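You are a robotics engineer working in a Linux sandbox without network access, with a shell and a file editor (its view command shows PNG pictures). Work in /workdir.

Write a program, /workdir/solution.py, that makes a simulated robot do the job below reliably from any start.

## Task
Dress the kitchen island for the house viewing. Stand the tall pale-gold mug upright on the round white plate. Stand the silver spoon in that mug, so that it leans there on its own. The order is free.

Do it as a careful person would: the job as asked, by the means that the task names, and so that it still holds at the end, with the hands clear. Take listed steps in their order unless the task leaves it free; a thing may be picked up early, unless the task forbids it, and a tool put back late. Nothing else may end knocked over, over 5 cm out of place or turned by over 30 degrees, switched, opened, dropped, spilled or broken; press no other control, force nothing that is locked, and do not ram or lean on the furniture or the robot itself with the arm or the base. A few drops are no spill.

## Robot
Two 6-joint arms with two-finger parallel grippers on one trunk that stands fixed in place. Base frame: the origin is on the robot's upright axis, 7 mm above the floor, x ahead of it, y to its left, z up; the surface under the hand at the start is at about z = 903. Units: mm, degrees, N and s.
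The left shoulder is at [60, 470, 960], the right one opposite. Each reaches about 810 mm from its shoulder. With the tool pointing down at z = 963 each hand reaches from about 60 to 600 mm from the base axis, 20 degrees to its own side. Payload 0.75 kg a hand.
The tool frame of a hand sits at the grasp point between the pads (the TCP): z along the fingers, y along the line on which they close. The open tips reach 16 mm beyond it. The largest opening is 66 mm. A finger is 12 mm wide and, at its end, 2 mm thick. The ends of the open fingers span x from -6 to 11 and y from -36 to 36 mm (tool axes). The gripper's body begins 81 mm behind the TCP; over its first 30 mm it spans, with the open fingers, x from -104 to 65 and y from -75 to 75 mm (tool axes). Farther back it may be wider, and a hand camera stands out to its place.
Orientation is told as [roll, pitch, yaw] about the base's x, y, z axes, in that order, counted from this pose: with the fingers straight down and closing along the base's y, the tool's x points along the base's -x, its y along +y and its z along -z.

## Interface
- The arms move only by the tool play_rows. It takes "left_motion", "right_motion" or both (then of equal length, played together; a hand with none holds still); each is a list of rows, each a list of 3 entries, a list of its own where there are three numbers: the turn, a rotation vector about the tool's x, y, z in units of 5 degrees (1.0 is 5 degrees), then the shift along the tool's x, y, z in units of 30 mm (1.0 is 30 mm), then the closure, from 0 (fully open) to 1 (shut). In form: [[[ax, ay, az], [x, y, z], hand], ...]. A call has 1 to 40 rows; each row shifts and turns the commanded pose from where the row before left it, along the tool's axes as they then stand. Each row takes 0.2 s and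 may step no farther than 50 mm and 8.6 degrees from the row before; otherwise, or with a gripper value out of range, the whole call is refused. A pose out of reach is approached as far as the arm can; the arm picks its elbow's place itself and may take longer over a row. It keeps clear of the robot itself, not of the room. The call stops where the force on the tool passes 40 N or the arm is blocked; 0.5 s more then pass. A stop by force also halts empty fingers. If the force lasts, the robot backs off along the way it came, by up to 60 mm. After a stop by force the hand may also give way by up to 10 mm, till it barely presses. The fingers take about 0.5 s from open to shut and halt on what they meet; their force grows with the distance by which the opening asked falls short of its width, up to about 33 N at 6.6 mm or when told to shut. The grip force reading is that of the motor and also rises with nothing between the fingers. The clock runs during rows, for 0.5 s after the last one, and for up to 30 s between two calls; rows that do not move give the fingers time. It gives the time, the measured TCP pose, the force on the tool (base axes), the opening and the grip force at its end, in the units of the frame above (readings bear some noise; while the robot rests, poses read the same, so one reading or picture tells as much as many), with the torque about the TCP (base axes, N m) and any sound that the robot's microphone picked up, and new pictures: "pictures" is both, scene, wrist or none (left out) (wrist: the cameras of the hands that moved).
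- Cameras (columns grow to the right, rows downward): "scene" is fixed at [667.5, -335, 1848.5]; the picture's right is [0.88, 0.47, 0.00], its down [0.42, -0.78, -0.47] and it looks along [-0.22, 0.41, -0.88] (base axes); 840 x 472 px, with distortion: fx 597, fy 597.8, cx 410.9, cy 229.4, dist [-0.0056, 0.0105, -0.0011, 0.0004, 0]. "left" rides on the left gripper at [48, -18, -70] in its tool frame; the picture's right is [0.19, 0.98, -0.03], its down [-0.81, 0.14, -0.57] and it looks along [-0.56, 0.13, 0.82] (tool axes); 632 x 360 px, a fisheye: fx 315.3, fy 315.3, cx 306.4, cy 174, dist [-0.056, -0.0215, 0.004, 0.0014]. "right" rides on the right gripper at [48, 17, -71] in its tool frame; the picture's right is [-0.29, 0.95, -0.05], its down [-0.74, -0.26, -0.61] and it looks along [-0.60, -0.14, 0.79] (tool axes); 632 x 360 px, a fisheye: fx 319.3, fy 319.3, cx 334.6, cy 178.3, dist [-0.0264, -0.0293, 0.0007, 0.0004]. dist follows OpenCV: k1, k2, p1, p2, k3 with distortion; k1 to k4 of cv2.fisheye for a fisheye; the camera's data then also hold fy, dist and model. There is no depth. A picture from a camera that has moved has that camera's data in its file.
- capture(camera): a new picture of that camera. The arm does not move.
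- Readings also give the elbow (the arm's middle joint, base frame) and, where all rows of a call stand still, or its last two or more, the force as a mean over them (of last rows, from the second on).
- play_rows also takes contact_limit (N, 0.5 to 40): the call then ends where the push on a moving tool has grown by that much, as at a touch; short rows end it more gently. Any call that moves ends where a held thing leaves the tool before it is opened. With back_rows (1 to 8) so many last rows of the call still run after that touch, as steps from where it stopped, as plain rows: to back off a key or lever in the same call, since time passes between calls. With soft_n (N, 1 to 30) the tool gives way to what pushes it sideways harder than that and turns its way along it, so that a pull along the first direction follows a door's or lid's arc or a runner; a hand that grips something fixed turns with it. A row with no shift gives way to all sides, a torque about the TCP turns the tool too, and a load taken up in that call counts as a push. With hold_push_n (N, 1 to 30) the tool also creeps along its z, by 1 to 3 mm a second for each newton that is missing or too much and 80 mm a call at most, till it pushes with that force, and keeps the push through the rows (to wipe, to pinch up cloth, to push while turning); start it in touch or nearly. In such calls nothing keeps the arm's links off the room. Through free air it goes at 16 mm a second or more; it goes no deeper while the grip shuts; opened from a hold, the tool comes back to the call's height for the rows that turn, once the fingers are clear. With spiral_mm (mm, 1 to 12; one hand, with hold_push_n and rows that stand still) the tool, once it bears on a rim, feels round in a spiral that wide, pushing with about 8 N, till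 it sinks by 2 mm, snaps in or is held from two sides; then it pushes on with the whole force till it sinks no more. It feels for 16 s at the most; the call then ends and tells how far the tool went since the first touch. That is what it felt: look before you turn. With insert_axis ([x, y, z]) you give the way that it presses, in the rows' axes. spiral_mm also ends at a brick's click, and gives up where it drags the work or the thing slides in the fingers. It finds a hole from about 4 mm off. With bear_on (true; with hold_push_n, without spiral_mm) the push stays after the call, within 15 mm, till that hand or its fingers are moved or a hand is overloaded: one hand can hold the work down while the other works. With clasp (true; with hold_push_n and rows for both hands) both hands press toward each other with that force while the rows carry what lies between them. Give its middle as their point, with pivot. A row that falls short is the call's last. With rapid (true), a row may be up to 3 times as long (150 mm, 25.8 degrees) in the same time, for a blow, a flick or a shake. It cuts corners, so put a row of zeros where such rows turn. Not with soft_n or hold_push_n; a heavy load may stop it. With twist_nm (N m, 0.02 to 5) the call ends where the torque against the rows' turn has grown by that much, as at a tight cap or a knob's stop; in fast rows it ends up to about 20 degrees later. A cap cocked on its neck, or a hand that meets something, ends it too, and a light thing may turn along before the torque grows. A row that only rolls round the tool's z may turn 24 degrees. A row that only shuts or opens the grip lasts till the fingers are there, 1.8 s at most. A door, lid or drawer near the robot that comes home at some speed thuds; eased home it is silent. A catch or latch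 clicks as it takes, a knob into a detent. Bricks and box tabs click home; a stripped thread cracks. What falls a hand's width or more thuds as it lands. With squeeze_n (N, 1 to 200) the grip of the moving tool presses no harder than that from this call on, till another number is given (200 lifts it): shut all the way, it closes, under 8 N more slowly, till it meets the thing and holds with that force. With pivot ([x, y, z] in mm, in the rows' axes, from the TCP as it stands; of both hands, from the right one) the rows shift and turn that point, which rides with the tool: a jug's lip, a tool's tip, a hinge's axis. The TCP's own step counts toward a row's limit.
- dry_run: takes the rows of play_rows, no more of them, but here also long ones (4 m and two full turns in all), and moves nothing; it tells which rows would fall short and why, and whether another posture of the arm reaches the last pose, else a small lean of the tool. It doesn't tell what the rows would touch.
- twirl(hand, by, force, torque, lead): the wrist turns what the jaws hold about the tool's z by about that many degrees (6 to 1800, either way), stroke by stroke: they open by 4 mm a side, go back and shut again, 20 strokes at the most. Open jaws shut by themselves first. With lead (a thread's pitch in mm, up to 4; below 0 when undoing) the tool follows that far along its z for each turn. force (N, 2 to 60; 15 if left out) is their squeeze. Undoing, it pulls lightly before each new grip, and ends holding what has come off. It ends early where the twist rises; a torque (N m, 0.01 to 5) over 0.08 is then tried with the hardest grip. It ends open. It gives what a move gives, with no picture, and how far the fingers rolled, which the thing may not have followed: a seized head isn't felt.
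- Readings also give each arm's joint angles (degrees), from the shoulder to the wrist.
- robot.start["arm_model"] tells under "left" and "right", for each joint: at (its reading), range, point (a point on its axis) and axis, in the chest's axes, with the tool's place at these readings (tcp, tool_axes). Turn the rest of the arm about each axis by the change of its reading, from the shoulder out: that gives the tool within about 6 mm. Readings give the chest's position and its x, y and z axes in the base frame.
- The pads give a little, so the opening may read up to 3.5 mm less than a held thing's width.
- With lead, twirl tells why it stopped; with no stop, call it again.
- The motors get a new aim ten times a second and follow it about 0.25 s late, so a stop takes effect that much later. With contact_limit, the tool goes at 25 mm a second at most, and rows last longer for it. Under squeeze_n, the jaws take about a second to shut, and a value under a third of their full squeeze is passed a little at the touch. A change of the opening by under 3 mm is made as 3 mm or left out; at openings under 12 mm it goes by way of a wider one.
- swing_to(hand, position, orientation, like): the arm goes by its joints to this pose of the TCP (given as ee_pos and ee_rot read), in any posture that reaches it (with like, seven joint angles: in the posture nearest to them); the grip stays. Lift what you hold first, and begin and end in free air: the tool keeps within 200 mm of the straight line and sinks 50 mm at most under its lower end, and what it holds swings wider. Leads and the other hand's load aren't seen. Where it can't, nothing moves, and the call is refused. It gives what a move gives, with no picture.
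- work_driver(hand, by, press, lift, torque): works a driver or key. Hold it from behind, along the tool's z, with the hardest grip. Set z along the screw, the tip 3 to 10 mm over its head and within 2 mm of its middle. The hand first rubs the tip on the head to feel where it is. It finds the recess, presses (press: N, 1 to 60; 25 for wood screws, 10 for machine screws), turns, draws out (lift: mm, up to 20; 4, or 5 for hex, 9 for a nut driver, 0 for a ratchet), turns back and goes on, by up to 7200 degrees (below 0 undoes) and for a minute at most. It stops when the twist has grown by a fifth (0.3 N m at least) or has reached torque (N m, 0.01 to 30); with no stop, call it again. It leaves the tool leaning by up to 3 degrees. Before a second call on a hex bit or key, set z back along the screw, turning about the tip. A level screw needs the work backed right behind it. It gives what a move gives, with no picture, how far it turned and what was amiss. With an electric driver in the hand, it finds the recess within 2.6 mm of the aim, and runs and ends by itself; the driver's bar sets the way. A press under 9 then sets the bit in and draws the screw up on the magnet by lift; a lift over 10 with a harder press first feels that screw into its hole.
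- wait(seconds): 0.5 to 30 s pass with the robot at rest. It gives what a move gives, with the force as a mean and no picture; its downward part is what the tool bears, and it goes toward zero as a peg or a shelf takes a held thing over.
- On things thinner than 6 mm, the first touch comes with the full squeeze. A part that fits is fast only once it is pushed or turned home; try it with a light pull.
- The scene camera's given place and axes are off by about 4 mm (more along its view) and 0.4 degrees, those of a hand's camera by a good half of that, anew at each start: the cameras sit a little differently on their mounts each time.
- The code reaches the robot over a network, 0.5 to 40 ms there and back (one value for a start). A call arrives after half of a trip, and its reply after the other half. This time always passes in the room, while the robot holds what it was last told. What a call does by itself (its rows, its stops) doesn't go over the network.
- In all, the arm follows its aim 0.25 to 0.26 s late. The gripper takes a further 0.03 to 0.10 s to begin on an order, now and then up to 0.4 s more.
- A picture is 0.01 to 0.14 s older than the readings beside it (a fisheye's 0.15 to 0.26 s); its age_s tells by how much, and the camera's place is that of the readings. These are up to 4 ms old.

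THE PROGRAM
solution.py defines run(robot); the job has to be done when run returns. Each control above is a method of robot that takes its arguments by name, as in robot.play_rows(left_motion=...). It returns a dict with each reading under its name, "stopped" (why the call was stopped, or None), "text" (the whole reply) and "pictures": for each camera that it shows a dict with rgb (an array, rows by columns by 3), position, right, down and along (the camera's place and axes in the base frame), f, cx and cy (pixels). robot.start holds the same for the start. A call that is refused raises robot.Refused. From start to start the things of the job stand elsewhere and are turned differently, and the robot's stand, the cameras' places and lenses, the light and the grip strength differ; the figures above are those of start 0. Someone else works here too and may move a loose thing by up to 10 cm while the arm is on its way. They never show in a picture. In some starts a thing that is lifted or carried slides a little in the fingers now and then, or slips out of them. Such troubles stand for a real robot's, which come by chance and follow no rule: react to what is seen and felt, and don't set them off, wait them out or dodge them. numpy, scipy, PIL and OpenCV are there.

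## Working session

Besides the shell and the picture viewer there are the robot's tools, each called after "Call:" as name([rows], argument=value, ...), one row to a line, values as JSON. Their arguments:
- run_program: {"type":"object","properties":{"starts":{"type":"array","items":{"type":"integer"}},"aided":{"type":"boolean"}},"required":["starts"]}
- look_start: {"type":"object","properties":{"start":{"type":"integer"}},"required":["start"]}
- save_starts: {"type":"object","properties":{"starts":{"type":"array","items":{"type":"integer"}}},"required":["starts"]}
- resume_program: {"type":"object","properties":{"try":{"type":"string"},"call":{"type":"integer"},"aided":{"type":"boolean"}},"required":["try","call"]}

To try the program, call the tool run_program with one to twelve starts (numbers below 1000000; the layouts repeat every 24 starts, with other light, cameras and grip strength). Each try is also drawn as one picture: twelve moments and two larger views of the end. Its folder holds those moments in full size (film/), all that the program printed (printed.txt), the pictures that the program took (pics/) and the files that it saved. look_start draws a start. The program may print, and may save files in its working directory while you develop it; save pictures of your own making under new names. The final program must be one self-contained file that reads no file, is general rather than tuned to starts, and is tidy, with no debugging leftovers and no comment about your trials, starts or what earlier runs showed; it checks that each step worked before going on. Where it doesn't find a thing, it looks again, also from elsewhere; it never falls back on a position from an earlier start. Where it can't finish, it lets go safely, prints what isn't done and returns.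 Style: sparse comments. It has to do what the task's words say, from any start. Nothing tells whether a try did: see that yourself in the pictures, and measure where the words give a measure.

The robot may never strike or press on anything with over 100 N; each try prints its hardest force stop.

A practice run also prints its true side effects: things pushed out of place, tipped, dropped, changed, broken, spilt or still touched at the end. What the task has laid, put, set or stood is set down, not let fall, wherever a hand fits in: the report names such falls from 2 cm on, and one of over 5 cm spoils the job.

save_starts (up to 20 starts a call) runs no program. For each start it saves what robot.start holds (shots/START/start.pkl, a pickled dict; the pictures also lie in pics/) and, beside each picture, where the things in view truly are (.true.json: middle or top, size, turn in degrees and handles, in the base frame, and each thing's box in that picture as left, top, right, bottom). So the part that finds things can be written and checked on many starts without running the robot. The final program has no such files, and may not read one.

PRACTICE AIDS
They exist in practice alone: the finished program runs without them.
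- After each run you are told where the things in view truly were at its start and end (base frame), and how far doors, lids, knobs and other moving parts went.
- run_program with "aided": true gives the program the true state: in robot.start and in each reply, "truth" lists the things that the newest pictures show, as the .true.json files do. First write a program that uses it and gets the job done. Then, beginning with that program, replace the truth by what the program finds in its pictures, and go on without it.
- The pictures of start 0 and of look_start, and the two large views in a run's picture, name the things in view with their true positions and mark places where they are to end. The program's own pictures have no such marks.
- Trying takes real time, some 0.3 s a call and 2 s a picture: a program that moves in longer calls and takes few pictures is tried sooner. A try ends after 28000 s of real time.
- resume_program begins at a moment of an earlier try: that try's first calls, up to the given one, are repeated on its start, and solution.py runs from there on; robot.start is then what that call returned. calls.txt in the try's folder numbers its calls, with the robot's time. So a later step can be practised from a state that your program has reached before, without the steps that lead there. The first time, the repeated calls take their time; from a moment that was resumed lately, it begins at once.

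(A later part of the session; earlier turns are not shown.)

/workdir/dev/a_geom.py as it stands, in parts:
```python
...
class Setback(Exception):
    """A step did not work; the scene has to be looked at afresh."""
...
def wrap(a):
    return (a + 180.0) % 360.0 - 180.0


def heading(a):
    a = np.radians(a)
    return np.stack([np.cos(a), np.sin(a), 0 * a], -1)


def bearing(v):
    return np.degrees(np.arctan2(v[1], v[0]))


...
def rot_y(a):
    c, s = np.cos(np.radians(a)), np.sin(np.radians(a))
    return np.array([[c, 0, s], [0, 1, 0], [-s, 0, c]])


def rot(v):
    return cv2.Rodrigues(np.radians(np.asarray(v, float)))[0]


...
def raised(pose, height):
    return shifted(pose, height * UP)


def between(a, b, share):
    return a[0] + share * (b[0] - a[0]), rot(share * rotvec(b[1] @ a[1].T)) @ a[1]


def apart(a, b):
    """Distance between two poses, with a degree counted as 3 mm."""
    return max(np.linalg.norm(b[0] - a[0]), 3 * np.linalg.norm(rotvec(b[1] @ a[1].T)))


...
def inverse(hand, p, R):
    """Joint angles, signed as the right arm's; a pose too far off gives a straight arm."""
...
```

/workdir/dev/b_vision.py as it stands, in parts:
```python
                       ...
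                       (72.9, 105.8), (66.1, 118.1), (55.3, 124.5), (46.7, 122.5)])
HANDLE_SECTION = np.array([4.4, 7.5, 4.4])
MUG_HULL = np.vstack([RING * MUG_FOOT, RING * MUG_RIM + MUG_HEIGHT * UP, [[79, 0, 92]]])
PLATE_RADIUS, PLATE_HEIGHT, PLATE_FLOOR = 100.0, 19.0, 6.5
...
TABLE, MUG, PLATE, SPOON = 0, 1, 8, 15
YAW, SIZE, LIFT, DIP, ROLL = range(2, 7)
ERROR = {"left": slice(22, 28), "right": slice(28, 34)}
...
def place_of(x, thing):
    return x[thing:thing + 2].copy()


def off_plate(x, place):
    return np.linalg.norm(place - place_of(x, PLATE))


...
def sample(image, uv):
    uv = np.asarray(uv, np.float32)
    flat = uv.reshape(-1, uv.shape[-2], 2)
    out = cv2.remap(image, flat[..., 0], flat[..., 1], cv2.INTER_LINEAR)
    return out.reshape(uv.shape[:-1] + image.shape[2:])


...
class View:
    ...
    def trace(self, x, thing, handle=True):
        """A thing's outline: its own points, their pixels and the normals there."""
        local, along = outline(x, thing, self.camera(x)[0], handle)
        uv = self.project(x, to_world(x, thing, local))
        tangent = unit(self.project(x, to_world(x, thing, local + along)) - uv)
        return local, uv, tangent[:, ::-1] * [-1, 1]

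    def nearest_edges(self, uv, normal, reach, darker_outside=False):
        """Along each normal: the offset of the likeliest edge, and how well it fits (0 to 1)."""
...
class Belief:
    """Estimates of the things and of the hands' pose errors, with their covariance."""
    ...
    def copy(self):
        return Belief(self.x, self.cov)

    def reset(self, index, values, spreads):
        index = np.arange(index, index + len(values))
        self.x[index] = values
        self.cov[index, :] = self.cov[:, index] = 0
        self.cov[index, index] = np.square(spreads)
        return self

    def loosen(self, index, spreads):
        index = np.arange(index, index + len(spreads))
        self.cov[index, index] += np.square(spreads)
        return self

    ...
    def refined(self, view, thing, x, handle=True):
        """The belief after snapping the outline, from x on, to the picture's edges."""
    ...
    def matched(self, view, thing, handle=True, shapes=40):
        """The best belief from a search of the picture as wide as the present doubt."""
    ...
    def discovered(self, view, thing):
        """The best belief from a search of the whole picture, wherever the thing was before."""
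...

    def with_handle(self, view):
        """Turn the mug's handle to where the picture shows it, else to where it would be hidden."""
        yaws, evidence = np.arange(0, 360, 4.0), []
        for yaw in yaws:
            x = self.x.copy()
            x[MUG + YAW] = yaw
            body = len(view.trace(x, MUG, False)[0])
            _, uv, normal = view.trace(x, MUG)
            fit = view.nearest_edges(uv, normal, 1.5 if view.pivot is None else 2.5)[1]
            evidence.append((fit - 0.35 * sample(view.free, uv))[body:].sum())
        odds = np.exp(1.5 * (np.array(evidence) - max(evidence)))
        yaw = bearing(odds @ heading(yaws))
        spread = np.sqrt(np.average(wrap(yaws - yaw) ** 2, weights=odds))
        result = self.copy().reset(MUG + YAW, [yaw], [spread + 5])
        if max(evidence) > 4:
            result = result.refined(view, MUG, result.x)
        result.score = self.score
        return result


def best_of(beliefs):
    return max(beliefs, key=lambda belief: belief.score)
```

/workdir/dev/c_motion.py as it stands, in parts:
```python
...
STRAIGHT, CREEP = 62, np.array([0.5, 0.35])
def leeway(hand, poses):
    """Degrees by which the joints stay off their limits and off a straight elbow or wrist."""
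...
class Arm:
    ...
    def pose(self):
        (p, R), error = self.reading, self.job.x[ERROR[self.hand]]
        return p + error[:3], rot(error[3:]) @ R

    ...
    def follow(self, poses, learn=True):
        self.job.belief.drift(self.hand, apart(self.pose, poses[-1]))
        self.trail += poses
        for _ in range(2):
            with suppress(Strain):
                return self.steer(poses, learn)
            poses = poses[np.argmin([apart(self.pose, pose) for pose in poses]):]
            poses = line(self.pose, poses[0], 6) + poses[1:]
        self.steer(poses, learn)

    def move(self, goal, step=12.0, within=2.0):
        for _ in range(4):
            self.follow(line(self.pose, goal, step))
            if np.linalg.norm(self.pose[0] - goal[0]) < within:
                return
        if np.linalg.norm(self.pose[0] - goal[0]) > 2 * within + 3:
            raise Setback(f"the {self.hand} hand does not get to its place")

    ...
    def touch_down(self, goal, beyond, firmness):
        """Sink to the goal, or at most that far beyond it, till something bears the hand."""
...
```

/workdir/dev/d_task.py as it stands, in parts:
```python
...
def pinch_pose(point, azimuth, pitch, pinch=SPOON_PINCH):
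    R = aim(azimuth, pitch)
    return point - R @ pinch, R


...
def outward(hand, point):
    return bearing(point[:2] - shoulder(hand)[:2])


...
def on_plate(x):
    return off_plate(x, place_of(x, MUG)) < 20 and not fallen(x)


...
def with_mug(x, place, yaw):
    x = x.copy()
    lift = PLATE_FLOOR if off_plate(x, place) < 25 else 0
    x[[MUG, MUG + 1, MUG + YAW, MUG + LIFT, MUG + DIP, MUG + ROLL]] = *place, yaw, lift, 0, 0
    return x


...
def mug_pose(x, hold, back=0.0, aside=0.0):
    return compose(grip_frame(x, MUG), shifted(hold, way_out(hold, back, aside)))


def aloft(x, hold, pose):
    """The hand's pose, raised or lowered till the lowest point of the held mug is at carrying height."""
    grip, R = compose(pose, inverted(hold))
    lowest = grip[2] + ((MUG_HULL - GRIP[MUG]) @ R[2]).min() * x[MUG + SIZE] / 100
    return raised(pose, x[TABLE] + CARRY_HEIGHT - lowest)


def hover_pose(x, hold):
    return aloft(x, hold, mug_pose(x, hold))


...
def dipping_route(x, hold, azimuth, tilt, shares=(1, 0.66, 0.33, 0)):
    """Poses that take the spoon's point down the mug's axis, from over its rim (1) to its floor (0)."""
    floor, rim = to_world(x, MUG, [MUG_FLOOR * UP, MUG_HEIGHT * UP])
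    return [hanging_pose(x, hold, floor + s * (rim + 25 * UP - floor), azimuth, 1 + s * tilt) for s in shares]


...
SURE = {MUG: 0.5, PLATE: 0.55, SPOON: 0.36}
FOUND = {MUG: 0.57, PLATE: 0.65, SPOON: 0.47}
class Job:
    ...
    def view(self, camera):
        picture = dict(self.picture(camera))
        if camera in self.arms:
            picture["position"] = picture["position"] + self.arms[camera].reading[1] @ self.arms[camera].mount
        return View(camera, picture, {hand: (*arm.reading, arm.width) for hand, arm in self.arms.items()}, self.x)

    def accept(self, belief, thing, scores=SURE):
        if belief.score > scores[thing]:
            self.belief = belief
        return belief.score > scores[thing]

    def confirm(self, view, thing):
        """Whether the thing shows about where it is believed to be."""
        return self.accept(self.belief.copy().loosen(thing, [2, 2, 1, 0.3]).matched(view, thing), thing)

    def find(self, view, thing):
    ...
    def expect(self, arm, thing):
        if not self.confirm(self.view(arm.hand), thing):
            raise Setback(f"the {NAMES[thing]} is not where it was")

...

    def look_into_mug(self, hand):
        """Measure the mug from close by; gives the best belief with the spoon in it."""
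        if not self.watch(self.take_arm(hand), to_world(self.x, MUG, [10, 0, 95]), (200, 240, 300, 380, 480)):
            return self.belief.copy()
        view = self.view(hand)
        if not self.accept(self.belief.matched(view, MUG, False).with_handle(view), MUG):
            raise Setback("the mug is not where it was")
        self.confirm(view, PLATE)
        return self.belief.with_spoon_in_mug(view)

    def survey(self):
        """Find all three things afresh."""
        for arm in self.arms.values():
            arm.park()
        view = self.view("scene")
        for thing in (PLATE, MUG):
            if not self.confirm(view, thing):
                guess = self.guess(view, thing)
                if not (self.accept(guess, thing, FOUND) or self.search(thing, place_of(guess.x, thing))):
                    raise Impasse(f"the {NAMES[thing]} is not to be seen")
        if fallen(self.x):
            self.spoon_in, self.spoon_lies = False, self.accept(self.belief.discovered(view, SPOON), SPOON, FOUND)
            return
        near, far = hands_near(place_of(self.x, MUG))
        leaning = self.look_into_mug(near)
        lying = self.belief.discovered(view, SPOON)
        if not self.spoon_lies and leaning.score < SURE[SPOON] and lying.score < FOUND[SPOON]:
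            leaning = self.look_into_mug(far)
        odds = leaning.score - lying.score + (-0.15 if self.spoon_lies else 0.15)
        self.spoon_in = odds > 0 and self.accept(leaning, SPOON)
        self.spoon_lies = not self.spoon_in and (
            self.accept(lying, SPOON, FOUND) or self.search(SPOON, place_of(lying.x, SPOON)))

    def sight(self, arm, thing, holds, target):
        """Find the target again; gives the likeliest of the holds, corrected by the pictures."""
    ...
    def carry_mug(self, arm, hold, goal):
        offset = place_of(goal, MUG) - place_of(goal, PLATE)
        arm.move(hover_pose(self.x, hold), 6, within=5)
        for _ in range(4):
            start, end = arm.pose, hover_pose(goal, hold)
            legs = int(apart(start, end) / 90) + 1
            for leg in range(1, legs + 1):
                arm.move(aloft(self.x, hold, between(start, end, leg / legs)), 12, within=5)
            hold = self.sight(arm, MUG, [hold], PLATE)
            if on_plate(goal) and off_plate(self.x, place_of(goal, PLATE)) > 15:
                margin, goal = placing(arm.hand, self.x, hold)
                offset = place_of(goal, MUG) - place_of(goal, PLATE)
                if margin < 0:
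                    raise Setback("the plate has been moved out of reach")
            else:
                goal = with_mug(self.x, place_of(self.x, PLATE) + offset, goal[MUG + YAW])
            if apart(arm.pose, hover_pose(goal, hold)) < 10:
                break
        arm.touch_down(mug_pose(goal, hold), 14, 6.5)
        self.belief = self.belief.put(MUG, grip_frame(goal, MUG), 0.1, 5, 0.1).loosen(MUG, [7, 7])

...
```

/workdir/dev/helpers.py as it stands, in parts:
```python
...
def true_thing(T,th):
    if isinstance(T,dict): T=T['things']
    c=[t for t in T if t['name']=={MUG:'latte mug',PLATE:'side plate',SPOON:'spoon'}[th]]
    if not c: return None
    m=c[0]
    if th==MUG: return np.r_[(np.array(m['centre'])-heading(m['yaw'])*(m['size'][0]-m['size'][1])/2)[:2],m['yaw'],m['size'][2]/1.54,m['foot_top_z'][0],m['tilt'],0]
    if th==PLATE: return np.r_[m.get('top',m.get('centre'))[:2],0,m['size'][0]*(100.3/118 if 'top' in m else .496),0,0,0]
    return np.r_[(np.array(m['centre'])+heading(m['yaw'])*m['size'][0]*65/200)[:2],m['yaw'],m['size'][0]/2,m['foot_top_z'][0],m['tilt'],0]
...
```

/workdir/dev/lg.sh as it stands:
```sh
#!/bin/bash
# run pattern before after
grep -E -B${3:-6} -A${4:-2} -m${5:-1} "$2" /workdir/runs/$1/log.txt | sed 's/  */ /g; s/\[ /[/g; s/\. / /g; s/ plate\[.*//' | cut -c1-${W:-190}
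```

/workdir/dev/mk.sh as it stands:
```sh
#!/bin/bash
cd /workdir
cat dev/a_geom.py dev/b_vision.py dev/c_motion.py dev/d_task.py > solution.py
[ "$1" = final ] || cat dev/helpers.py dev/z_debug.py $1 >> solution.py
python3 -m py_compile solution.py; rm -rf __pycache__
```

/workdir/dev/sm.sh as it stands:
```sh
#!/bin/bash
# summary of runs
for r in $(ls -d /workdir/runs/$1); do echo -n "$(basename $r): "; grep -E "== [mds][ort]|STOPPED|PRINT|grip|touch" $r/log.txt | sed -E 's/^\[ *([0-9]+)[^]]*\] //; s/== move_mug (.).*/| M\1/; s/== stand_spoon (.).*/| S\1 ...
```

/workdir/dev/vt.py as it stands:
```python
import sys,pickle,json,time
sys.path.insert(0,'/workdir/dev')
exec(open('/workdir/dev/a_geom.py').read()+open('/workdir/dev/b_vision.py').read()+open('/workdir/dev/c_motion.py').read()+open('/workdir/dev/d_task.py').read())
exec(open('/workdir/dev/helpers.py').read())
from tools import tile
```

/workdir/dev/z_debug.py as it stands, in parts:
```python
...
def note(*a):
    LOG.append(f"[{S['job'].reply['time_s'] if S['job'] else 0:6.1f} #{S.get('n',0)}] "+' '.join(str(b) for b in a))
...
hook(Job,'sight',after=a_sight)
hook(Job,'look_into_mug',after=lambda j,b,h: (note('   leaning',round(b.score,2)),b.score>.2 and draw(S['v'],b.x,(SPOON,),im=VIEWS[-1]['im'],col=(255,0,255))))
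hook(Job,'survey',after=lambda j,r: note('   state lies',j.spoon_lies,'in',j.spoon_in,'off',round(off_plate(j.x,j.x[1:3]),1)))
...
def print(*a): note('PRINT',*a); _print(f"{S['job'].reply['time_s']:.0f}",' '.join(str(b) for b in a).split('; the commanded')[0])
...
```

Call:
run_program(starts=[3,21], aided=true)

```text
start 3: the program ran to its end; ended at 286 s after 59 calls; force stops 7, the hardest at 40 N; side effects: none; picture: runs/041_start3/film.png
truly, at the start (base frame, mm): latte mug middle [469.0, 123.0, 987.0], turned 89.0 degrees; side plate top [543.0, -58.0, 916.0], turned 179.0 degrees; spoon middle [464.0, -265.0, 919.0], turned 89.0 degrees; gold mug top [469.0, 105.0, 917.0], turned 89.0 degrees; side plate middle [543.0, -58.0, 920.0], turned 179.0 degrees
truly, at the end (base frame, mm): latte mug middle [469.0, 123.0, 987.0], turned 89.0 degrees; side plate top [543.0, -58.0, 916.0], turned 179.0 degrees; spoon middle [464.0, -265.0, 919.0], turned 89.0 degrees; gold mug top [469.0, 105.0, 917.0], turned 89.0 degrees
54 48 s0e4F-29 s0e3F17 s0e3F-30 s0e1F31 s0e3F26 [ 0.4 -0.4  0.2 -0.8] 36
96 43 s0e3F-17 s0e2F34 s0e3F-29 s0e1F35 s0e2F4 [ 0.7 -1.1  0.5 -1.2] 42
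143 38 s0e3F-33 s0e3F22 s0e3F-33 s0e1F28 s0e4F28 [ 1.5 -1.3  0.8 -2.4] 47
202 48 s0e4F-32 s0e3F-2 s0e1F-34 s0e3F14 s0e3F30 [-0.1 -0.3  0.2  0.3] 42
244 43 s0e3F-35 s0e2F36 s0e1F-36 s0e2F22 s0e3F31 [-0.   0.1 -0.   0.3] 43
286 38 s0e3F-37 s3e7F-4X s0e2F9 s1e2F19 s3e38F-3X [-1.2 -0.1 -0.5  0.8] 42
t 286.1 calls 59 views 0

start 21: the program ran to its end; ended at 284 s after 66 calls; force stops 21, the hardest at 40 N; side effects: none; picture: runs/041_start21/film.png
truly, at the start (base frame, mm): latte mug middle [480.0, 66.0, 978.0], turned 92.0 degrees; side plate top [662.0, -141.0, 910.0], turned -171.0 degrees; spoon middle [494.0, -320.0, 913.0], turned 92.0 degrees; side plate middle [662.0, -141.0, 914.0], turned -171.0 degrees
truly, at the end (base frame, mm): latte mug middle [480.0, 66.0, 978.0], turned 92.0 degrees; side plate top [662.0, -141.0, 910.0], turned -171.0 degrees; spoon middle [494.0, -320.0, 913.0], turned 92.0 degrees; side plate middle [662.0, -141.0, 914.0], turned -171.0 degrees
51 48 s0e4F-32 s0e3F30 s0e2F-33 s0e5F10 s0e2F29 [ 0.  -0.4  0.2 -0.2] 36
99 43 s0e2F-35 s0e2F37 s0e2F-36 s3e6F-4X s0e1F-27 [-0.9  0.6 -1.2  0.4] 48
140 38 s0e2F-24 s3e11F-7X s0e0F-11 s3e1F-22X s3e37F-14X [-0.8  0.5 -1.1  0.2] 40
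203 48 s0e4F-31 s0e5F34 s0e2F-32 s0e2F31 s0e3F29 [ 0.8 -0.2  0.9 -0.1] 36
244 43 s0e2F-34 s0e2F36 s0e1F-35 s0e1F39 s0e1F29 [0.5 0.2 0.6 0.2] 41
284 38 s0e2F-36 s3e25F-9X s0e2F-8 s3e3F-12X s3e33F-0X [-0.6 -0.  -0.  -0.3] 40
t 284.0 calls 66 views 0
```

```bash
cd /workdir && python3 - <<'E'
import sys,re; sys.path.insert(0,'dev'); from ed import sub
sub('c',("# With the elbow straighter than this, shoulder and elbow get at most these steps a row.\nSTRAIGHT, CREEP = 62, np.array([0.5, 0.35])\n",""),
("[2] < STRAIGHT + 5","[2] < 68"),
("""            parts = int(np.max(abs(step[1:3]) / CREEP)) + 1 if q[2] < STRAIGHT else 1
""","""            parts = int(np.max(abs(step[1:3]) / gentle_step(q))) + 1
"""),
("def swept(",'''def gentle_step(q):
    """Degrees a row for shoulder and elbow: the straighter the arm, the sooner a jerk reads as a push."""
    return np.array([0.5, 0.35]) * (1 + (max(q[2] - 52, 0) / 8) ** 2)


def swept('''))
E
cat > dev/t15.py <<'E'
from vt import *
import glob
R=[]
for f in sorted(sum([glob.glob(f'runs/{r}/views.pkl') for r in sys.argv[1:]],[])):
    for i,w in enumerate(pickle.load(open(f,'rb'))):
        if w['name']=='scene' or len(w['x'])!=34 or not w['fits'] or not w['fits'][0][3] or w['by'] not in('expect','stand_spoon','look_into_mug','<listcomp>') or not len(w['truth']): continue
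        e=ERROR[w['name']]
        if np.abs(w['x'][e]).max()>0: continue
        th,x=w['fits'][0][:2]; t=true_thing(w['truth'],th)
        if t is None: continue
        R.append((round(((x[e]/Belief.HAND_SPREAD)**2).sum(),1),f[5:-10],i,w['by'],th,int(np.linalg.norm(x[th:th+2]-t[:2])),x[e]))
R.sort(key=lambda r:-r[0]); print(len(R),np.percentile([r[0] for r in R],[50,90,97]))
for r in R[:14]: print(*r)
E
python3 dev/t15.py '01[5-9]*' '0[234]*'
```

```text
136 [2.  4.  7.2]
18.6 040_start3 3 expect 1 37 [-26.7  25.3  -1.6  -1.7   2.7   3. ]
8.9 022_start8 7 expect 1 5 [-15.9 -10.   -6.7  -4.6   2.1  -3.9]
8.4 022_start8 2 expect 1 4 [-14.5 -10.2  -4.7  -5.    1.3  -4.1]
7.2 021_start3 9 expect 1 5 [ 6.6 12.7 -9.9 -0.7  4.2  4.2]
7.2 037_start3 67 expect 1 4 [13.7  5.3  9.6 -3.9  0.3  4.4]
6.9 022_start3 6 expect 1 5 [  7.9  11.9 -10.7  -0.1   4.2   3.5]
6.8 022_start3 2 expect 1 6 [ 8.4 12.9 -7.9 -0.9  3.8  4.1]
6.6 039_start3 2 expect 1 6 [ 9.4 12.7 -7.8 -1.4  3.1  4.1]
5.8 015_start3 17 stand_spoon 1 2 [-5.9 -8.1 -4.9 -4.3  3.4  3.7]
5.4 035_start21 30 expect 1 4 [14.1 -6.3 -3.1  0.7 -0.6 -4.9]
4.9 035_start21 24 expect 1 3 [12.5 -7.9 -6.7 -0.5  0.4 -4.1]
4.7 037_start3 8 expect 1 80 [ 3.  -7.1  9.  -5.1 -1.   2. ]
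4.5 037_start3 1 expect 1 75 [  3.6   5.8 -12.4   2.4   2.5   2.9]
4.0 015_start12 17 stand_spoon 1 10 [-11.5   0.4  -5.4   1.9   1.9   3.6]
```

```bash
cd /workdir && python3 - <<'E'
import sys,re; sys.path.insert(0,'dev'); from ed import sub
s=open('dev/b_vision.py').read()
a=s.index('    def with_handle('); b=s.index('def best_of(')
s=s[:a]+'''    def handle_votes(self, view):
        """For each of HANDLE_YAWS, how much the picture speaks for the mug's handle being there."""
        votes = []
        for yaw in HANDLE_YAWS:
            x = self.x.copy()
            x[MUG + YAW] = yaw
            body = len(view.trace(x, MUG, False)[0])
            _, uv, normal = view.trace(x, MUG)
            fit = view.nearest_edges(uv, normal, 1.5 if view.pivot is None else 2.5)[1]
            votes.append((fit - 0.35 * sample(view.free, uv))[body:].sum())
        return np.array(votes)

    def with_handle(self, view, other_votes=0):
        """Turn the mug's handle to where the pictures show it, else to where it would be hidden."""
        own = self.handle_votes(view)
        votes = own + other_votes
        odds = np.exp(1.5 * (votes - votes.max()))
        yaw = bearing(odds @ heading(HANDLE_YAWS))
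        spread = np.sqrt(np.average(wrap(HANDLE_YAWS - yaw) ** 2, weights=odds))
        result = self.copy().reset(MUG + YAW, [yaw], [spread + 5])
        if own[votes.argmax()] > 4:
            result = result.refined(view, MUG, result.x)
        result.score = self.score
        return result


'''+s[b:]
open('dev/b_vision.py','w').write(s)
sub('b',("HANDLE_SECTION = np.array([4.4, 7.5, 4.4])","HANDLE_SECTION, HANDLE_YAWS = np.array([4.4, 7.5, 4.4]), np.arange(0, 360, 4.0)"))
sub('d',("""        return self.accept(self.belief.copy().loosen(thing, [2, 2, 1, 0.3]).matched(view, thing), thing)
""","""        belief = self.belief.copy().loosen(thing, [2, 2, 1, 0.3]).matched(view, thing)
        if view.name in ERROR and np.linalg.norm(belief.x[ERROR[view.name]][:3]) > 25:
            # No hand errs by that much: rather, the thing has been moved.
            belief = self.belief.copy().loosen(thing, [40, 40, 8]).refined(view, thing, belief.x)
        return self.accept(belief, thing)
"""),
("""        if not self.confirm(self.view(arm.hand), thing):
            raise""","""        before = place_of(self.x, thing)
        if not self.confirm(self.view(arm.hand), thing) or np.linalg.norm(place_of(self.x, thing) - before) > 30:
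            raise"""),
("""    def look_into_mug(self, hand):
        \"\"\"Measure the mug from close by; gives the best belief with the spoon in it.\"\"\"""","""    def look_into_mug(self, hand, votes):
        \"\"\"Measure the mug from close by, adding to the votes on its handle; gives a belief with the spoon in it.\"\"\""""),
("""with_handle(view), MUG):
            raise Setback("the mug is not where it was")
""","""with_handle(view, votes), MUG):
            raise Setback("the mug is not where it was")
        votes += self.belief.handle_votes(view)
"""),
("""        leaning = self.look_into_mug(near)
        lying = self.belief.discovered(view, SPOON)
        if not self.spoon_lies and leaning.score < SURE[SPOON] and lying.score < FOUND[SPOON]:
            leaning = self.look_into_mug(far)
""","""        votes = self.belief.handle_votes(view)
        leaning = self.look_into_mug(near, votes)
        lying = self.belief.discovered(view, SPOON)
        unseen = not self.spoon_lies and leaning.score < SURE[SPOON] and lying.score < FOUND[SPOON]
        if unseen or self.belief.spread(MUG + YAW) > 15:
            leaning = self.look_into_mug(far, votes)
            lying = self.belief.discovered(view, SPOON)
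"""),
("""            for leg in range(1, legs + 1):
                arm.move(aloft(self.x, hold, between(start, end, leg / legs)), 12, within=5)
            hold = self.sight(arm, MUG, [hold], PLATE)
""","""            with suppress(Strain):
                for leg in range(1, legs + 1):
                    arm.move(aloft(self.x, hold, between(start, end, leg / legs)), 12, within=5)
            slips = [(hold[0], hold[1] @ rot_y(slip)) for slip in (0, -15, 15, -30, 30, -45, 45)]
            hold = self.sight(arm, MUG, slips, PLATE)
"""),
("""            if apart(arm.pose, hover_pose(goal, hold)) < 10:
                break
        arm.touch_down(mug_pose(goal, hold), 14, 6.5)
""","""            end = mug_pose(goal, hold)
            if apart(arm.pose, raised(end, arm.pose[0][2] - end[0][2])) < 10:
                break
        miss = (arm.pose[0] - end[0])[:2]
        if np.linalg.norm(miss) > 20:
            raise Setback("the mug does not get to its place")
        goal = with_mug(self.x, place_of(goal, MUG) + miss, goal[MUG + YAW])
        arm.touch_down(mug_pose(goal, hold), 14, 6.5)
"""),
("place_of(x, MUG)) < 20 and not","place_of(x, MUG)) < 24 and not"),
("lift = PLATE_FLOOR if off_plate(x, place) < 25 else 0","lift = PLATE_FLOOR if off_plate(x, place) < 40 else 0"))
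sub('z',("after=lambda j,b,h: (note('   leaning'","after=lambda j,b,h,vo: (note('   leaning'"))
E
dev/mk.sh; OMP_NUM_THREADS=1 python3 dev/t1.py 0 12 | tail -5
```

```text
max [11.  98.5 93.6 66.4  9.9 10.3 14.6  1.   8.5  8.3  0.   1.   9.1 15.1  1.6  2.6 28.8 15.6 28.5  3.9]
[ 0.  97.6 87.1 51.4  2.1 -3.  14.6  0.7  2.1 -3.5  0.   0.6  9.1 -0.  -1.6  2.6 24.2 10.  28.5  3.8]
[ 3.  98.5 90.6 52.   1.8 -3.9  0.1  0.2  0.3 -3.9  0.   0.4  3.2 -2.1 -0.4 -0.7  0.9  8.8 16.8  3.6]
[  5.   98.1  80.5  54.1  -4.2  -2.6 -10.4  -2.5  -5.1  -1.2  -0.    0.3  -4.8   0.4   0.1  -1.7  28.8 -14.5  21.1   3.3]
[  7.   95.7  85.9  52.7  -2.2  10.3 -28.3   0.6  -3.2   8.3  -0.    0.8  -5.8   7.    1.6   1.2  25.8   3.5  11.8   3.3]
```

Call:
resume_program(try="021_start3", call=41, aided=true)

```text
start 3: the program ran to its end; ended at 564 s after 137 calls; force stops 1, the hardest at 40 N; side effects: none; picture: runs/042_start3/film.png
truly, at the start (base frame, mm): latte mug middle [469.0, 123.0, 987.0], turned 89.0 degrees; side plate top [543.0, -58.0, 916.0], turned 179.0 degrees; spoon middle [464.0, -265.0, 919.0], turned 89.0 degrees; gold mug top [469.0, 105.0, 917.0], turned 89.0 degrees; side plate middle [543.0, -58.0, 920.0], turned 179.0 degrees
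truly, at the end (base frame, mm): latte mug middle [531.0, -63.0, 993.0], turned -125.0 degrees; side plate top [543.0, -58.0, 916.0], turned 179.0 degrees; spoon middle [560.0, -41.0, 1018.0], turned -144.0 degrees; gold mug top [541.0, -49.0, 923.0], turned -125.0 degrees
564 Done.
t 564.1 calls 137 views 31
```

```bash
cd /workdir && dev/sm.sh '042*'; W=170 dev/lg.sh 042_start3 STOPPED 1 1; mkdir -p old/v24 && cp dev/[abcd]_*.py old/v24/
```

```text
042_start3: | Ml t85 w5.6 h-4 t0 | Ml t0 w10.1 STOP40 h-0 t0 | Sr h7 w9.8 t0 <Done.> 
[386.6 #79] held mug [549.2 -69.1 -130.9 100.1 40.1 -10.8 -12.5] true [541 -63.2 -129 100 924 17 0 ] hold [-0.4 -18.2 -0.3] [12.7 10.4 4.4] point [519.1 -68.3 939 ] centr
[386.6 #80] STOPPED stopped in row 15 (left hand): the force on the tool passed its limit at 40 N (the readings are from after the stop); the commanded pose is now the me
[400.1 #81] follow left 7 [478.9 -106.3 1041.9] miss [1.2 -1.7 -1.5] [0.7 -0.6 -0.7] F [4.5 -5.7 -0.4] w 9.4 q [-63 43 59 99 30 -89] mug[532 -63 1023] y-126 t0 z946 spoon
```

Call:
run_program(starts=[96,97,98,100,101,102,104,105], aided=true)

```text
start 96: the program ran to its end; ended at 521 s after 160 calls; force stops 0; side effects: none; picture: runs/043_start96/film.png
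truly, at the start (base frame, mm): latte mug middle [504.0, 277.0, 981.0], turned 91.0 degrees; side plate top [704.0, 94.0, 909.0], turned -82.0 degrees; spoon middle [507.0, -110.0, 912.0], turned 91.0 degrees
truly, at the end (base frame, mm): latte mug middle [712.0, 117.0, 988.0], turned 85.0 degrees; side plate top [704.0, 94.0, 909.0], turned -82.0 degrees; spoon middle [725.0, 81.0, 1013.0], turned 122.0 degrees; gold mug top [710.0, 99.0, 916.0], turned 85.0 degrees
truly, parts that move: middle island unit drawer slides from 0 (shut) to 475 (open) mm: 0 at the start, 0 to 0 on the way, 0 at the end; near island unit drawer slides from 0 (shut) to 475 (open) mm: 0 at the start, 0 to 0 on the way, 0 at the end; far island unit drawer slides from 0 (shut) to 475 (open) mm: 0 at the start, 0 to 0 on the way, 0 at the end
51 Setback: the mug is not where it was
345 Setback: a pose is out of the left hand's reach
521 Done.
t 521.3 calls 160 views 39

start 97: the program ran to its end; ended at 365 s after 119 calls; force stops 0; side effects: none; picture: runs/043_start97/film.png
truly, at the start (base frame, mm): latte mug middle [509.0, 205.0, 975.0], turned 92.0 degrees; side plate top [678.0, 77.0, 911.0], turned -95.0 degrees; spoon middle [521.0, -181.0, 913.0], turned 92.0 degrees; gold mug top [509.0, 189.0, 911.0], turned 92.0 degrees; side plate middle [678.0, 77.0, 914.0], turned -95.0 degrees
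truly, at the end (base frame, mm): latte mug middle [677.0, 94.0, 981.0], turned 87.0 degrees; side plate top [678.0, 77.0, 911.0], turned -95.0 degrees; spoon middle [686.0, 94.0, 1004.0], turned -107.0 degrees; gold mug top [676.0, 78.0, 917.0], turned 87.0 degrees
truly, parts that move: middle island unit drawer slides from 0 (shut) to 475 (open) mm: 0 at the start, 0 to 0 on the way, 0 at the end
365 Done.
t 365.3 calls 119 views 28

start 98: the program ran to its end; ended at 661 s after 200 calls; force stops 0; side effects: none; picture: runs/043_start98/film.png
truly, at the start (base frame, mm): latte mug middle [550.0, -1.0, 980.0], turned 90.0 degrees; side plate top [709.0, -213.0, 914.0], turned 72.0 degrees; spoon middle [552.0, -387.0, 916.0], turned 90.0 degrees
truly, at the end (base frame, mm): latte mug middle [708.0, -195.0, 987.0], turned 99.0 degrees; side plate top [709.0, -213.0, 914.0], turned 72.0 degrees; spoon middle [730.0, -212.0, 1010.0], turned -175.0 degrees; gold mug top [711.0, -211.0, 921.0], turned 99.0 degrees
truly, parts that move: middle island unit drawer slides from 0 (shut) to 475 (open) mm: 0 at the start, 0 to 0 on the way, 0 at the end; near island unit drawer slides from 0 (shut) to 475 (open) mm: 0 at the start, 0 to 0 on the way, 0 at the end; far island unit drawer slides from 0 (shut) to 475 (open) mm: 0 at the start, 0 to 0 on the way, 0 at the end
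62 Setback: the mug is not where it was
661 Done.
t 660.8 calls 200 views 42

start 100: the program ran to its end; ended at 518 s after 154 calls; force stops 0; side effects: none; picture: runs/043_start100/film.png
truly, at the start (base frame, mm): latte mug middle [495.0, 271.0, 989.0], turned 97.0 degrees; side plate top [706.0, 101.0, 922.0], turned -54.0 degrees; spoon middle [539.0, -113.0, 924.0], turned 97.0 degrees
truly, at the end (base frame, mm): latte mug middle [702.0, 123.0, 995.0], turned 82.0 degrees; side plate top [706.0, 101.0, 922.0], turned -54.0 degrees; spoon middle [718.0, 120.0, 1019.0], turned -144.0 degrees; gold mug top [699.0, 106.0, 929.0], turned 82.0 degrees
truly, parts that move: middle island unit drawer slides from 0 (shut) to 475 (open) mm: 0 at the start, 0 to 0 on the way, 0 at the end; near island unit drawer slides from 0 (shut) to 475 (open) mm: 0 at the start, 0 to 0 on the way, 0 at the end
103 Setback: the mug is not where it was
518 Done.
t 518.3 calls 154 views 36

start 101: the program ran to its end; ended at 410 s after 135 calls; force stops 0; side effects: none; picture: runs/043_start101/film.png
truly, at the start (base frame, mm): latte mug middle [554.0, 163.0, 985.0], turned 85.0 degrees; side plate top [697.0, -96.0, 921.0], turned 162.0 degrees; spoon middle [522.0, -222.0, 923.0], turned 85.0 degrees; middle island unit drawer middle [546.0, -28.0, 792.0], slid to 0.0 (shut 0.0, open 475.0)
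truly, at the end (base frame, mm): latte mug middle [689.0, -84.0, 991.0], turned 108.0 degrees; side plate top [697.0, -96.0, 921.0], turned 162.0 degrees; spoon middle [709.0, -92.0, 1013.0], turned -165.0 degrees; gold mug top [694.0, -99.0, 927.0], turned 108.0 degrees
truly, parts that move: middle island unit drawer slides from 0 (shut) to 475 (open) mm: 0 at the start, 0 to 0 on the way, 0 at the end; far island unit drawer slides from 0 (shut) to 475 (open) mm: 0 at the start, 0 to 0 on the way, 0 at the end
410 Done.
t 409.9 calls 135 views 31

start 102: the program ran to its end; ended at 548 s after 189 calls; force stops 0; side effects: none; picture: runs/043_start102/film.png
truly, at the start (base frame, mm): latte mug middle [500.0, 260.0, 981.0], turned 91.0 degrees; side plate top [651.0, 78.0, 915.0], turned 179.0 degrees; spoon middle [510.0, -126.0, 918.0], turned 91.0 degrees; gold mug top [501.0, 244.0, 916.0], turned 91.0 degrees
truly, at the end (base frame, mm): latte mug middle [648.0, 93.0, 987.0], turned 101.0 degrees; side plate top [651.0, 78.0, 915.0], turned 179.0 degrees; spoon middle [665.0, 91.0, 1010.0], turned -133.0 degrees; gold mug top [651.0, 77.0, 922.0], turned 101.0 degrees
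truly, parts that move: near island unit drawer slides from 0 (shut) to 475 (open) mm: 0 at the start, 0 to 0 on the way, 0 at the end; middle island unit drawer slides from 0 (shut) to 475 (open) mm: 0 at the start, 0 to 0 on the way, 0 at the end
49 Setback: the mug is not where it was
548 Done.
t 548.3 calls 189 views 47

start 104: the program ran to its end; ended at 1392 s after 450 calls; force stops 0; side effects: none; picture: runs/043_start104/film.png
truly, at the start (base frame, mm): latte mug middle [486.0, 94.0, 980.0], turned 91.0 degrees; side plate top [681.0, -72.0, 916.0], turned -92.0 degrees; spoon middle [495.0, -292.0, 918.0], turned 91.0 degrees
truly, at the end (base frame, mm): latte mug middle [678.0, -54.0, 986.0], turned 115.0 degrees; side plate top [681.0, -72.0, 916.0], turned -92.0 degrees; spoon middle [699.0, -75.0, 1008.0], turned 168.0 degrees; gold mug top [685.0, -68.0, 923.0], turned 115.0 degrees
264 Setback: the spoon is not where it was
368 Setback: a pose is out of the right hand's reach
489 Setback: the spoon cannot be brought over the mug
611 Setback: the spoon cannot be brought over the mug
729 Setback: the spoon cannot be brought over the mug
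838 Setback: a pose is out of the right hand's reach
982 Setback: the spoon cannot be brought over the mug
1106 Setback: the spoon cannot be brought over the mug
1207 Setback: the spoon cannot be brought over the mug
1392 Done.
t 1391.8 calls 450 views 109

start 105: the program ran to its end; ended at 609 s after 190 calls; force stops 0; side effects: none; picture: runs/043_start105/film.png
truly, at the start (base frame, mm): latte mug middle [502.0, 176.0, 987.0], turned 90.0 degrees; side plate top [670.0, -54.0, 916.0], turned -157.0 degrees; spoon middle [499.0, -212.0, 918.0], turned 90.0 degrees; gold mug top [502.0, 158.0, 916.0], turned 90.0 degrees
truly, at the end (base frame, mm): latte mug middle [658.0, -50.0, 994.0], turned 114.0 degrees; side plate top [670.0, -54.0, 916.0], turned -157.0 degrees; spoon middle [688.0, -56.0, 1020.0], turned -161.0 degrees; gold mug top [666.0, -66.0, 923.0], turned 114.0 degrees
truly, parts that move: middle island unit drawer slides from 0 (shut) to 475 (open) mm: 0 at the start, 0 to 0 on the way, 0 at the end; far island unit drawer slides from 0 (shut) to 475 (open) mm: 0 at the start, 0 to 0 on the way, 0 at the end
53 Setback: the mug is not where it was
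609 Done.
t 608.7 calls 190 views 42
```

```bash
cd /workdir; dev/sm.sh '043*' | sed 's/Setback: //g; s/the spoon cannot be brought over the mug/over/g; s/is not where it was/moved/g'; F() { sed 's/  */ /g; s/\[ /[/g; s/\. / /g; s/ mug\[[^z]*z[0-9]*//; s/ target.*//' | cut -c1-${W:-230}; }; grep -B12 -m3 PRINT runs/043_start104/log.txt | grep -E "held|sight [sl r]|TEXT|PRINT|follow" | tail -14 | F
```

```text
043_start100: | Ml t85 <the mug moved> | Ml t85 w5.3 h1 t0 | Sr h3 w8.4 t0 | Ml t0 w9.5 h0 t0 <Done.> 
043_start101: | Ml t0 w9.4 h2 t0 | Mr t0 w9.0 h-4 t0 | Sr h3 w8.6 t0 <Done.> 
043_start102: | Ml t85 <the mug moved> | Ml t85 w6.7 h-7 t8 | Ml t0 w9.4 h1 t0 | Sr h-0 w8.5 t0 | Ml t0 w9.5 h-0 t0 <Done.> 
043_start104: | Ml t0 w9.2 h4 t0 | Mr t0 w9.0 h2 t0 | Sr t0 <the spoon moved> | Sr h0 w8.8 t0 <a pose is out of the right hand's reach> | Sr h1 w8.8 t0 <over> | Sr h0 w8.8 t0 <over> | Sr h1 w8.8 t0 <over> | Sr h0 w8.8 t0 <a pose is out of the right hand's reach> | Sr h0 w8.8 t0 <over> | Sr h2 w8.3 t0 <over> | Sr h8 w1.4 t0 <over> | Sr h6 w8.5 t0 <Done.> 
043_start105: | Ml t85 <the mug moved> | Ml t85 w7.0 h1 t0 | Ml t0 w10.1 h0 t0 | Mr t0 w10.1 h-0 t0 | Sr h11 w9.6 t0 <Done.> 
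043_start96: | Ml t1 <the mug moved> | Ml t0 w10.2 h-6 t0 | Sr h6 w9.8 t0 | Ml <a pose is out of the left hand's reach> | Ml t0 w10.2 h-3 t0 <Done.> 
043_start97: | Ml t0 w9.4 h1 t0 | Sr h13 w9.0 t0 | Ml t0 w9.4 h0 t0 <Done.> 
043_start98: | Ml t85 <the mug moved> | D1l h5 w9.4 t85 | Ml t85 w5.5 h-0 t0 | Ml t0 w9.6 h-2 t0 | Mr t0 w9.6 h0 t0 | Sr h1 w8.4 t0 <Done.> 
[340.4 #118] held spoon [470.9 -177.6 -161.7 87.2 259.9 118.8 3.5] true [627 -134.5 23 88.5 1064 115 0 ] hold [-13.7 -4.6 -0.7] [1.7 -6.3 -3.6] point [604.7 -140 1068.5] centre [567.6 -147.3 1145.8]
[342.9 #119] follow right 3 [547 -146.7 1202.8] miss [-1.8 -1 4.5] [0.3 -0.3 -0 ] F [0.1 1.1 -9.7] w 8.8 q [40 5 94 -119 23 119] spoon[572 -157 1169] y23 t115 z1085
[342.9 #120] TEXT right hand out of reach, approached as far as the arm can: row 10 (row 10: joint 4, 6 at its end (1 is at the shoulder); short by 6.0 mm and 3.0 degrees)
[361.6 #122] follow right 74 [491.7 -226.9 923.6] miss [1.1 2.7 -0.6] [0.1 0.4 1.3] F [4.2 3.1 5.6] w 8.8 q [21 24 84 22 64 97] spoon[492 -191 918] y92 t1 z909
[368.5 #124] follow right 20 [493.7 -245.2 1023.8] miss [4.3 0.9 12.8] [0.4 -2 -0.3] F [0.2 0.9 -9.2] w 31.9 q [18 18 71 20 80 101] spoon[491 -191 918] y92 t0 z910
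[368.5 #124] PRINT Setback: a pose is out of the right hand's reach
[459.3 #156] follow right 1 [639.8 -83.9 1202.7] miss [0 -0.7 5 ] [0.5 -0.2 0.1] F [26.3 12.9 5.8] w 8.8 q [32 27 57 10 9 -6] spoon[659 -87 1172] y49 t110 z1084
[460.4 #157] follow right 1 [639.8 -83.9 1202.7] miss [0.1 -0.3 1.7] [0.1 -0.4 -0.1] F [16.9 8.2 4.5] w 8.8 q [32 27 57 7 9 -4] spoon[660 -87 1169] y48 t109 z1081
[460.4 #159] sight scene 0.45
[460.4 #159] sight left 0.41
[460.4 #159] held spoon [584.1 -139.5 -146.9 87.3 272.1 120.1 7.5] true [698.5 -44.3 48 88.5 1081 110 0 ] hold [-23 -13.4 -0.4] [3.3 -6.6 -6.6] point [710.2 -73.7 1082.2] centre [671.8 -86.9 1158.2]
[482.6 #162] follow right 87 [493.2 -224.7 923.7] miss [-0.9 1 1.3] [-0.3 0.2 -0.2] F [10.5 5 0.6] w 8.8 q [21 22 87 22 61 97] spoon[492 -190 920] y92 t1 z911
[489.1 #164] follow right 20 [491.3 -244.5 1025.9] miss [-0.1 0.7 -6.5] [-0.1 0.5 0.2] F [0.6 0.3 -8.6] w 31.9 q [18 17 76 20 77 101] spoon[492 -191 918] y92 t0 z910
[489.1 #164] PRINT Setback: the spoon cannot be brought over the mug
```

```bash
cd /workdir && F() { sed 's/  */ /g; s/\[ /[/g; s/\. / /g; s/ mug\[[^z]*z[0-9]*//; s/ centre.*//' | cut -c1-${W:-230}; }; awk '/^\[ 4[2-6]/' runs/043_start104/log.txt | grep -E "held|follow" | F | tail -14 | head -11; grep -E "held spoon" runs/043_start104/log.txt | F | sed 's/.*held spoon//; s/point.*//' | tail -12; for s in 100 102 105 98; do grep -o -E "mug\[[^]]*\] y\S+ t\S+" runs/043_start$s/log.txt | uniq | head -2 | tr '\n' ' '; grep -A1 -m1 "== move_mug" runs/043_start$s/log.txt | tail -1 | F | cut -c1-60; done
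```

```text
[425.4 #142] follow right 3 [492.3 -224.4 932.7] miss [0.1 0.1 -2.9] [-0.1 0 -0.1] F [3.7 -0.5 5.7] w 27.7 q [21 22 86 22 62 97] spoon[491 -191 918] y92 t0 z910
[426.7 #143] follow right 3 [492.3 -224.4 928.7] miss [-0.1 0.3 -3.3] [0 0.2 0.2] F [3.1 0.8 6.1] w 27.7 q [21 23 86 22 62 97] spoon[491 -191 918] y92 t0 z910
[428.0 #144] follow right 3 [492.3 -224.4 924.7] miss [0.4 -0.4 -0.9] [0 0 -0.1] F [1.5 -1.6 6.8] w 27.9 q [21 23 87 22 61 97] spoon[491 -191 918] y92 t0 z910
[429.4 #145] follow right 3 [492.3 -224.4 920.7] miss [0.8 -0.4 3 ] [0.3 -0.2 -0.2] F [-4.6 -5.1 13.8] w 28.6 q [20 23 87 22 61 96] spoon[491 -191 918] y92 t0 z910
[430.7 #146] follow right 3 [492.3 -224.4 916.7] miss [0.9 -0.3 7 ] [0.4 -0.4 0 ] F [1.7 -2.3 19.5] w 28.6 q [20 23 87 22 61 96] spoon[491 -191 918] y92 t0 z910
[435.0 #148] follow right 7 [493.6 -223.1 938.8] miss [-2 -0.5 -6.6] [-0.2 0.4 -0 ] F [0.3 -0.9 -9.5] w 8.8 q [21 22 86 22 62 97] spoon[491 -190 927] y92 t1 z918
[444.5 #150] follow right 40 [485.3 -218.7 1080.6] miss [2.1 1.3 3.2] [0.6 -0.1 0.4] F [12.2 7 -0.8] w 8.8 q [38 -4 119 -109 21 116] spoon[502 -231 1039] y31 t97 z949
[448.4 #151] follow right 16 [547.2 -149.2 1193.8] miss [-0 0.9 -8.5] [-0.6 0.9 0.1] F [-13.1 -8.9 -3.9] w 8.8 q [39 6 96 -125 25 126] spoon[575 -160 1147] y21 t115 z1062
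[448.4 #153] held spoon [471.5 -180.1 -161.7 87.3 258.8 119.5 4.5] true [628.7 -139.4 21 88.5 1062 115 0 ] hold [-13.5 -5.7 -0.3] [1.8 -7.5 -3.8] point [607.4 -143.8 1068.1]
[450.9 #154] follow right 3 [547 -148.2 1202.7] miss [-0.7 -0.2 2.7] [0.2 -0.4 -0.1] F [0.5 1.4 -8.3] w 8.8 q [39 6 94 -120 23 120] spoon[574 -159 1167] y21 t116 z1083
[457.6 #155] follow right 19 [639.8 -83.9 1202.7] miss [0.3 1.5 -3.8] [-0.7 0.8 0.2] F [-23.2 -10.2 -8.9] w 8.8 q [32 28 57 8 10 -5] spoon[659 -85 1162] y49 t108 z1074
 [473.2 -186.7 -161.4 87.5 261.7 118.9 6.2] true [631.8 -151.1 14 88.5 1065 115 0 ] hold [-15.2 -7.6 -1.1] [2.5 -6.6 -5.2] 
 [475.3 -186.9 -161.5 87.5 266 118.2 2 ] true [629.4 -144.3 19 88.5 1069 116 0 ] hold [-15.6 -10.7 1.7] [1.2 -5.1 -2.4] 
 [559.6 -101.7 -161.4 87.4 273.6 115.2 -0.1] true [708.6 -52.6 24 88.5 1076 111 0 ] hold [-18.4 -10 1.1] [-0.2 -2.1 0.4] 
 [598.9 -166.7 -130.5 87.5 271.9 121.8 7.2] true [687.8 -44.5 54 88.5 1086 110 0 ] hold [-23 -16.4 -7.8] [3.3 -8.7 -6.4] 
 [468.7 -181.3 -161.3 86.9 260 119.2 4 ] true [625.1 -139.3 20 88.5 1065 114 0 ] hold [-10.5 -3.9 -2.8] [1.8 -7.2 -3.8] 
 [582.8 -137.4 -146.3 87.1 272 120.2 7.6] true [699.2 -40.9 47 88.5 1079 108 0 ] hold [-16.8 -11.4 -2.4] [3.2 -7.2 -6.5] 
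 [596 -244 -71.8 88.1 257.6 87.3 31.6] true [642.5 -165 2 88.5 1063 95 0 ] hold [-27.4 0.5 -11.3] [-0.1 3.7 -8.2] 
 [593.2 -243.7 -71.7 88.7 255.4 86.2 22.9] true [637.4 -173 -4 88.5 1054 97 0 ] hold [-26.2 -3.4 -8.2] [-0 4.5 -0 ] 
 [663.4 -157 -74.1 88.7 277.3 92.9 10.2] true [702.7 -72 10 88.5 1073 90 0 ] hold [-25.3 -6.6 -4.7] [-0.6 0.8 9.8] 
 [662.2 -163.5 -75.4 88.7 279.2 93.1 14.3] true [704 -72.2 17 88.5 1075 89 0 ] hold [-25.3 -7.4 -4.9] [-0.4 1.6 5.9] 
 [664.7 -165.1 -75.5 88.7 276.6 93.4 16.9] true [707.4 -71.3 19 88.5 1073 88 0 ] hold [-24.9 -6.8 -6 ] [-0.2 0.7 3.2] 
 [663.1 -164.5 -76 88.6 276.3 93.7 16.7] true [705.7 -69.4 21 88.5 1073 88 0 ] hold [-25.6 -7.4 -5.1] [-0.2 0.8 3.2] 
mug[495 271 989] y97 t0 mug[487 182 969] y97 t52 [84.8 #16] follow left 50 [346.8 280.2 1008.8] miss [-0.3 -4
mug[500 260 981] y91 t0 mug[534 360 962] y94 t51 [31.6 #9] follow left 24 [362 285.9 1002.7] miss [1.3 6.5 -3
mug[502 176 987] y90 t0 mug[561 289 954] y140 t71 [36.0 #8] follow left 32 [354.5 206.2 1013.6] miss [0.3 3.4 
mug[550  -1 980] y90 t0 mug[665  77 944] y134 t85 [45.0 #10] follow left 52 [400.2 26.4 1007.4] miss [-5.7 -3.
```

```bash
cd /workdir && cat > dev/t16.py <<'E'
from vt import *
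x=Belief().x; x[1:3]=685,-68; x[0]=909; x[MUG+LIFT]=6.5; x[MUG+SIZE]=91; x[SPOON+SIZE]=88
h0=pinch_pose(0,180,112); print(h0[0])
for hold in (h0,(np.array([-23,-13.4,-.4]),rot([3.3,-6.6,-6.6])@h0[1]),(np.array([-13.7,-4.6,-.7]),rot([1.7,-6.3,-3.6])@h0[1])):
    for tilt in (0,10,19,28):
        print(tilt,*[f"{a}:{leeway('right',r):.0f}"+str([np.int_(inverse('right',*p)[2:5]).tolist() for p in r[::3]]).replace(' ','') for a in (-30,-15,0,15,30) for r in [dipping_route(x,hold,outward('right',x[1:3])+a,tilt)]])
E
python3 dev/t16.py
```

```text
[-6.5  0.   8.1]
0 -30:-26[[11,-44,59],[31,-59,45]] -15:-26[[11,-25,50],[50,-55,23]] 0:-26[[11,0,47],[55,0,10]] 15:-26[[11,25,50],[50,55,23]] 30:-26[[11,44,59],[31,59,45]]
10 -30:-26[[11,-56,52],[31,-59,45]] -15:1[[38,-46,30],[50,-55,23]] 0:-0[[45,0,18],[55,0,10]] 15:1[[38,46,30],[50,55,23]] 30:-26[[11,56,52],[31,59,45]]
19 -30:-5[[39,-82,43],[31,-59,45]] -15:6[[58,-91,22],[50,-55,23]] 0:-3[[63,-180,2],[55,0,10]] 15:6[[58,91,22],[50,55,23]] 30:-5[[39,82,43],[31,59,45]]
28 -30:-5[[54,-106,45],[31,-59,45]] -15:6[[70,-128,29],[50,-55,23]] 0:-3[[75,-180,20],[55,0,10]] 15:6[[70,128,29],[50,55,23]] 30:-5[[54,106,45],[31,59,45]]
0 -30:-26[[11,-39,66],[11,-44,57]] -15:-26[[11,-22,59],[26,-30,40]] 0:-26[[11,-1,56],[39,-2,28]] 15:-26[[11,19,58],[36,30,35]] 30:-26[[11,37,66],[11,42,56]]
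10 -30:-26[[11,-49,59],[11,-44,57]] -15:-26[[11,-29,49],[26,-30,40]] 0:-26[[11,-2,45],[39,-2,28]] 15:-26[[11,25,48],[36,30,35]] 30:-26[[11,47,58],[11,42,56]]
19 -30:-26[[11,-59,53],[11,-44,57]] -15:-10[[44,-56,28],[26,-30,40]] 0:1[[53,-6,12],[39,-2,28]] 15:-1[[50,56,25],[36,30,35]] 30:-26[[29,64,47],[11,42,56]]
28 -30:-26[[41,-87,45],[11,-44,57]] -15:-10[[63,-100,25],[26,-30,40]] 0:-2[[70,-167,7],[39,-2,28]] 15:-1[[67,105,22],[36,30,35]] 30:-26[[52,91,43],[11,42,56]]
0 -30:-26[[11,-39,65],[11,-44,55]] -15:-26[[11,-21,57],[33,-32,36]] 0:-26[[11,0,55],[41,0,26]] 15:-26[[11,20,57],[36,32,34]] 30:-26[[11,38,65],[11,43,55]]
10 -30:-26[[11,-49,58],[11,-44,55]] -15:-26[[11,-28,48],[33,-32,36]] 0:-15[[22,0,38],[41,0,26]] 15:-26[[11,27,47],[36,32,34]] 30:-26[[11,48,57],[11,43,55]]
19 -30:-26[[11,-60,52],[11,-44,55]] -15:-4[[47,-59,26],[33,-32,36]] 0:-0[[54,-2,11],[41,0,26]] 15:-1[[49,59,25],[36,32,34]] 30:-26[[24,64,48],[11,43,55]]
28 -30:-26[[45,-90,44],[11,-44,55]] -15:-4[[64,-105,24],[33,-32,36]] 0:-3[[69,-176,8],[41,0,26]] 15:-1[[65,106,23],[36,32,34]] 30:-26[[49,91,43],[11,43,55]]
```

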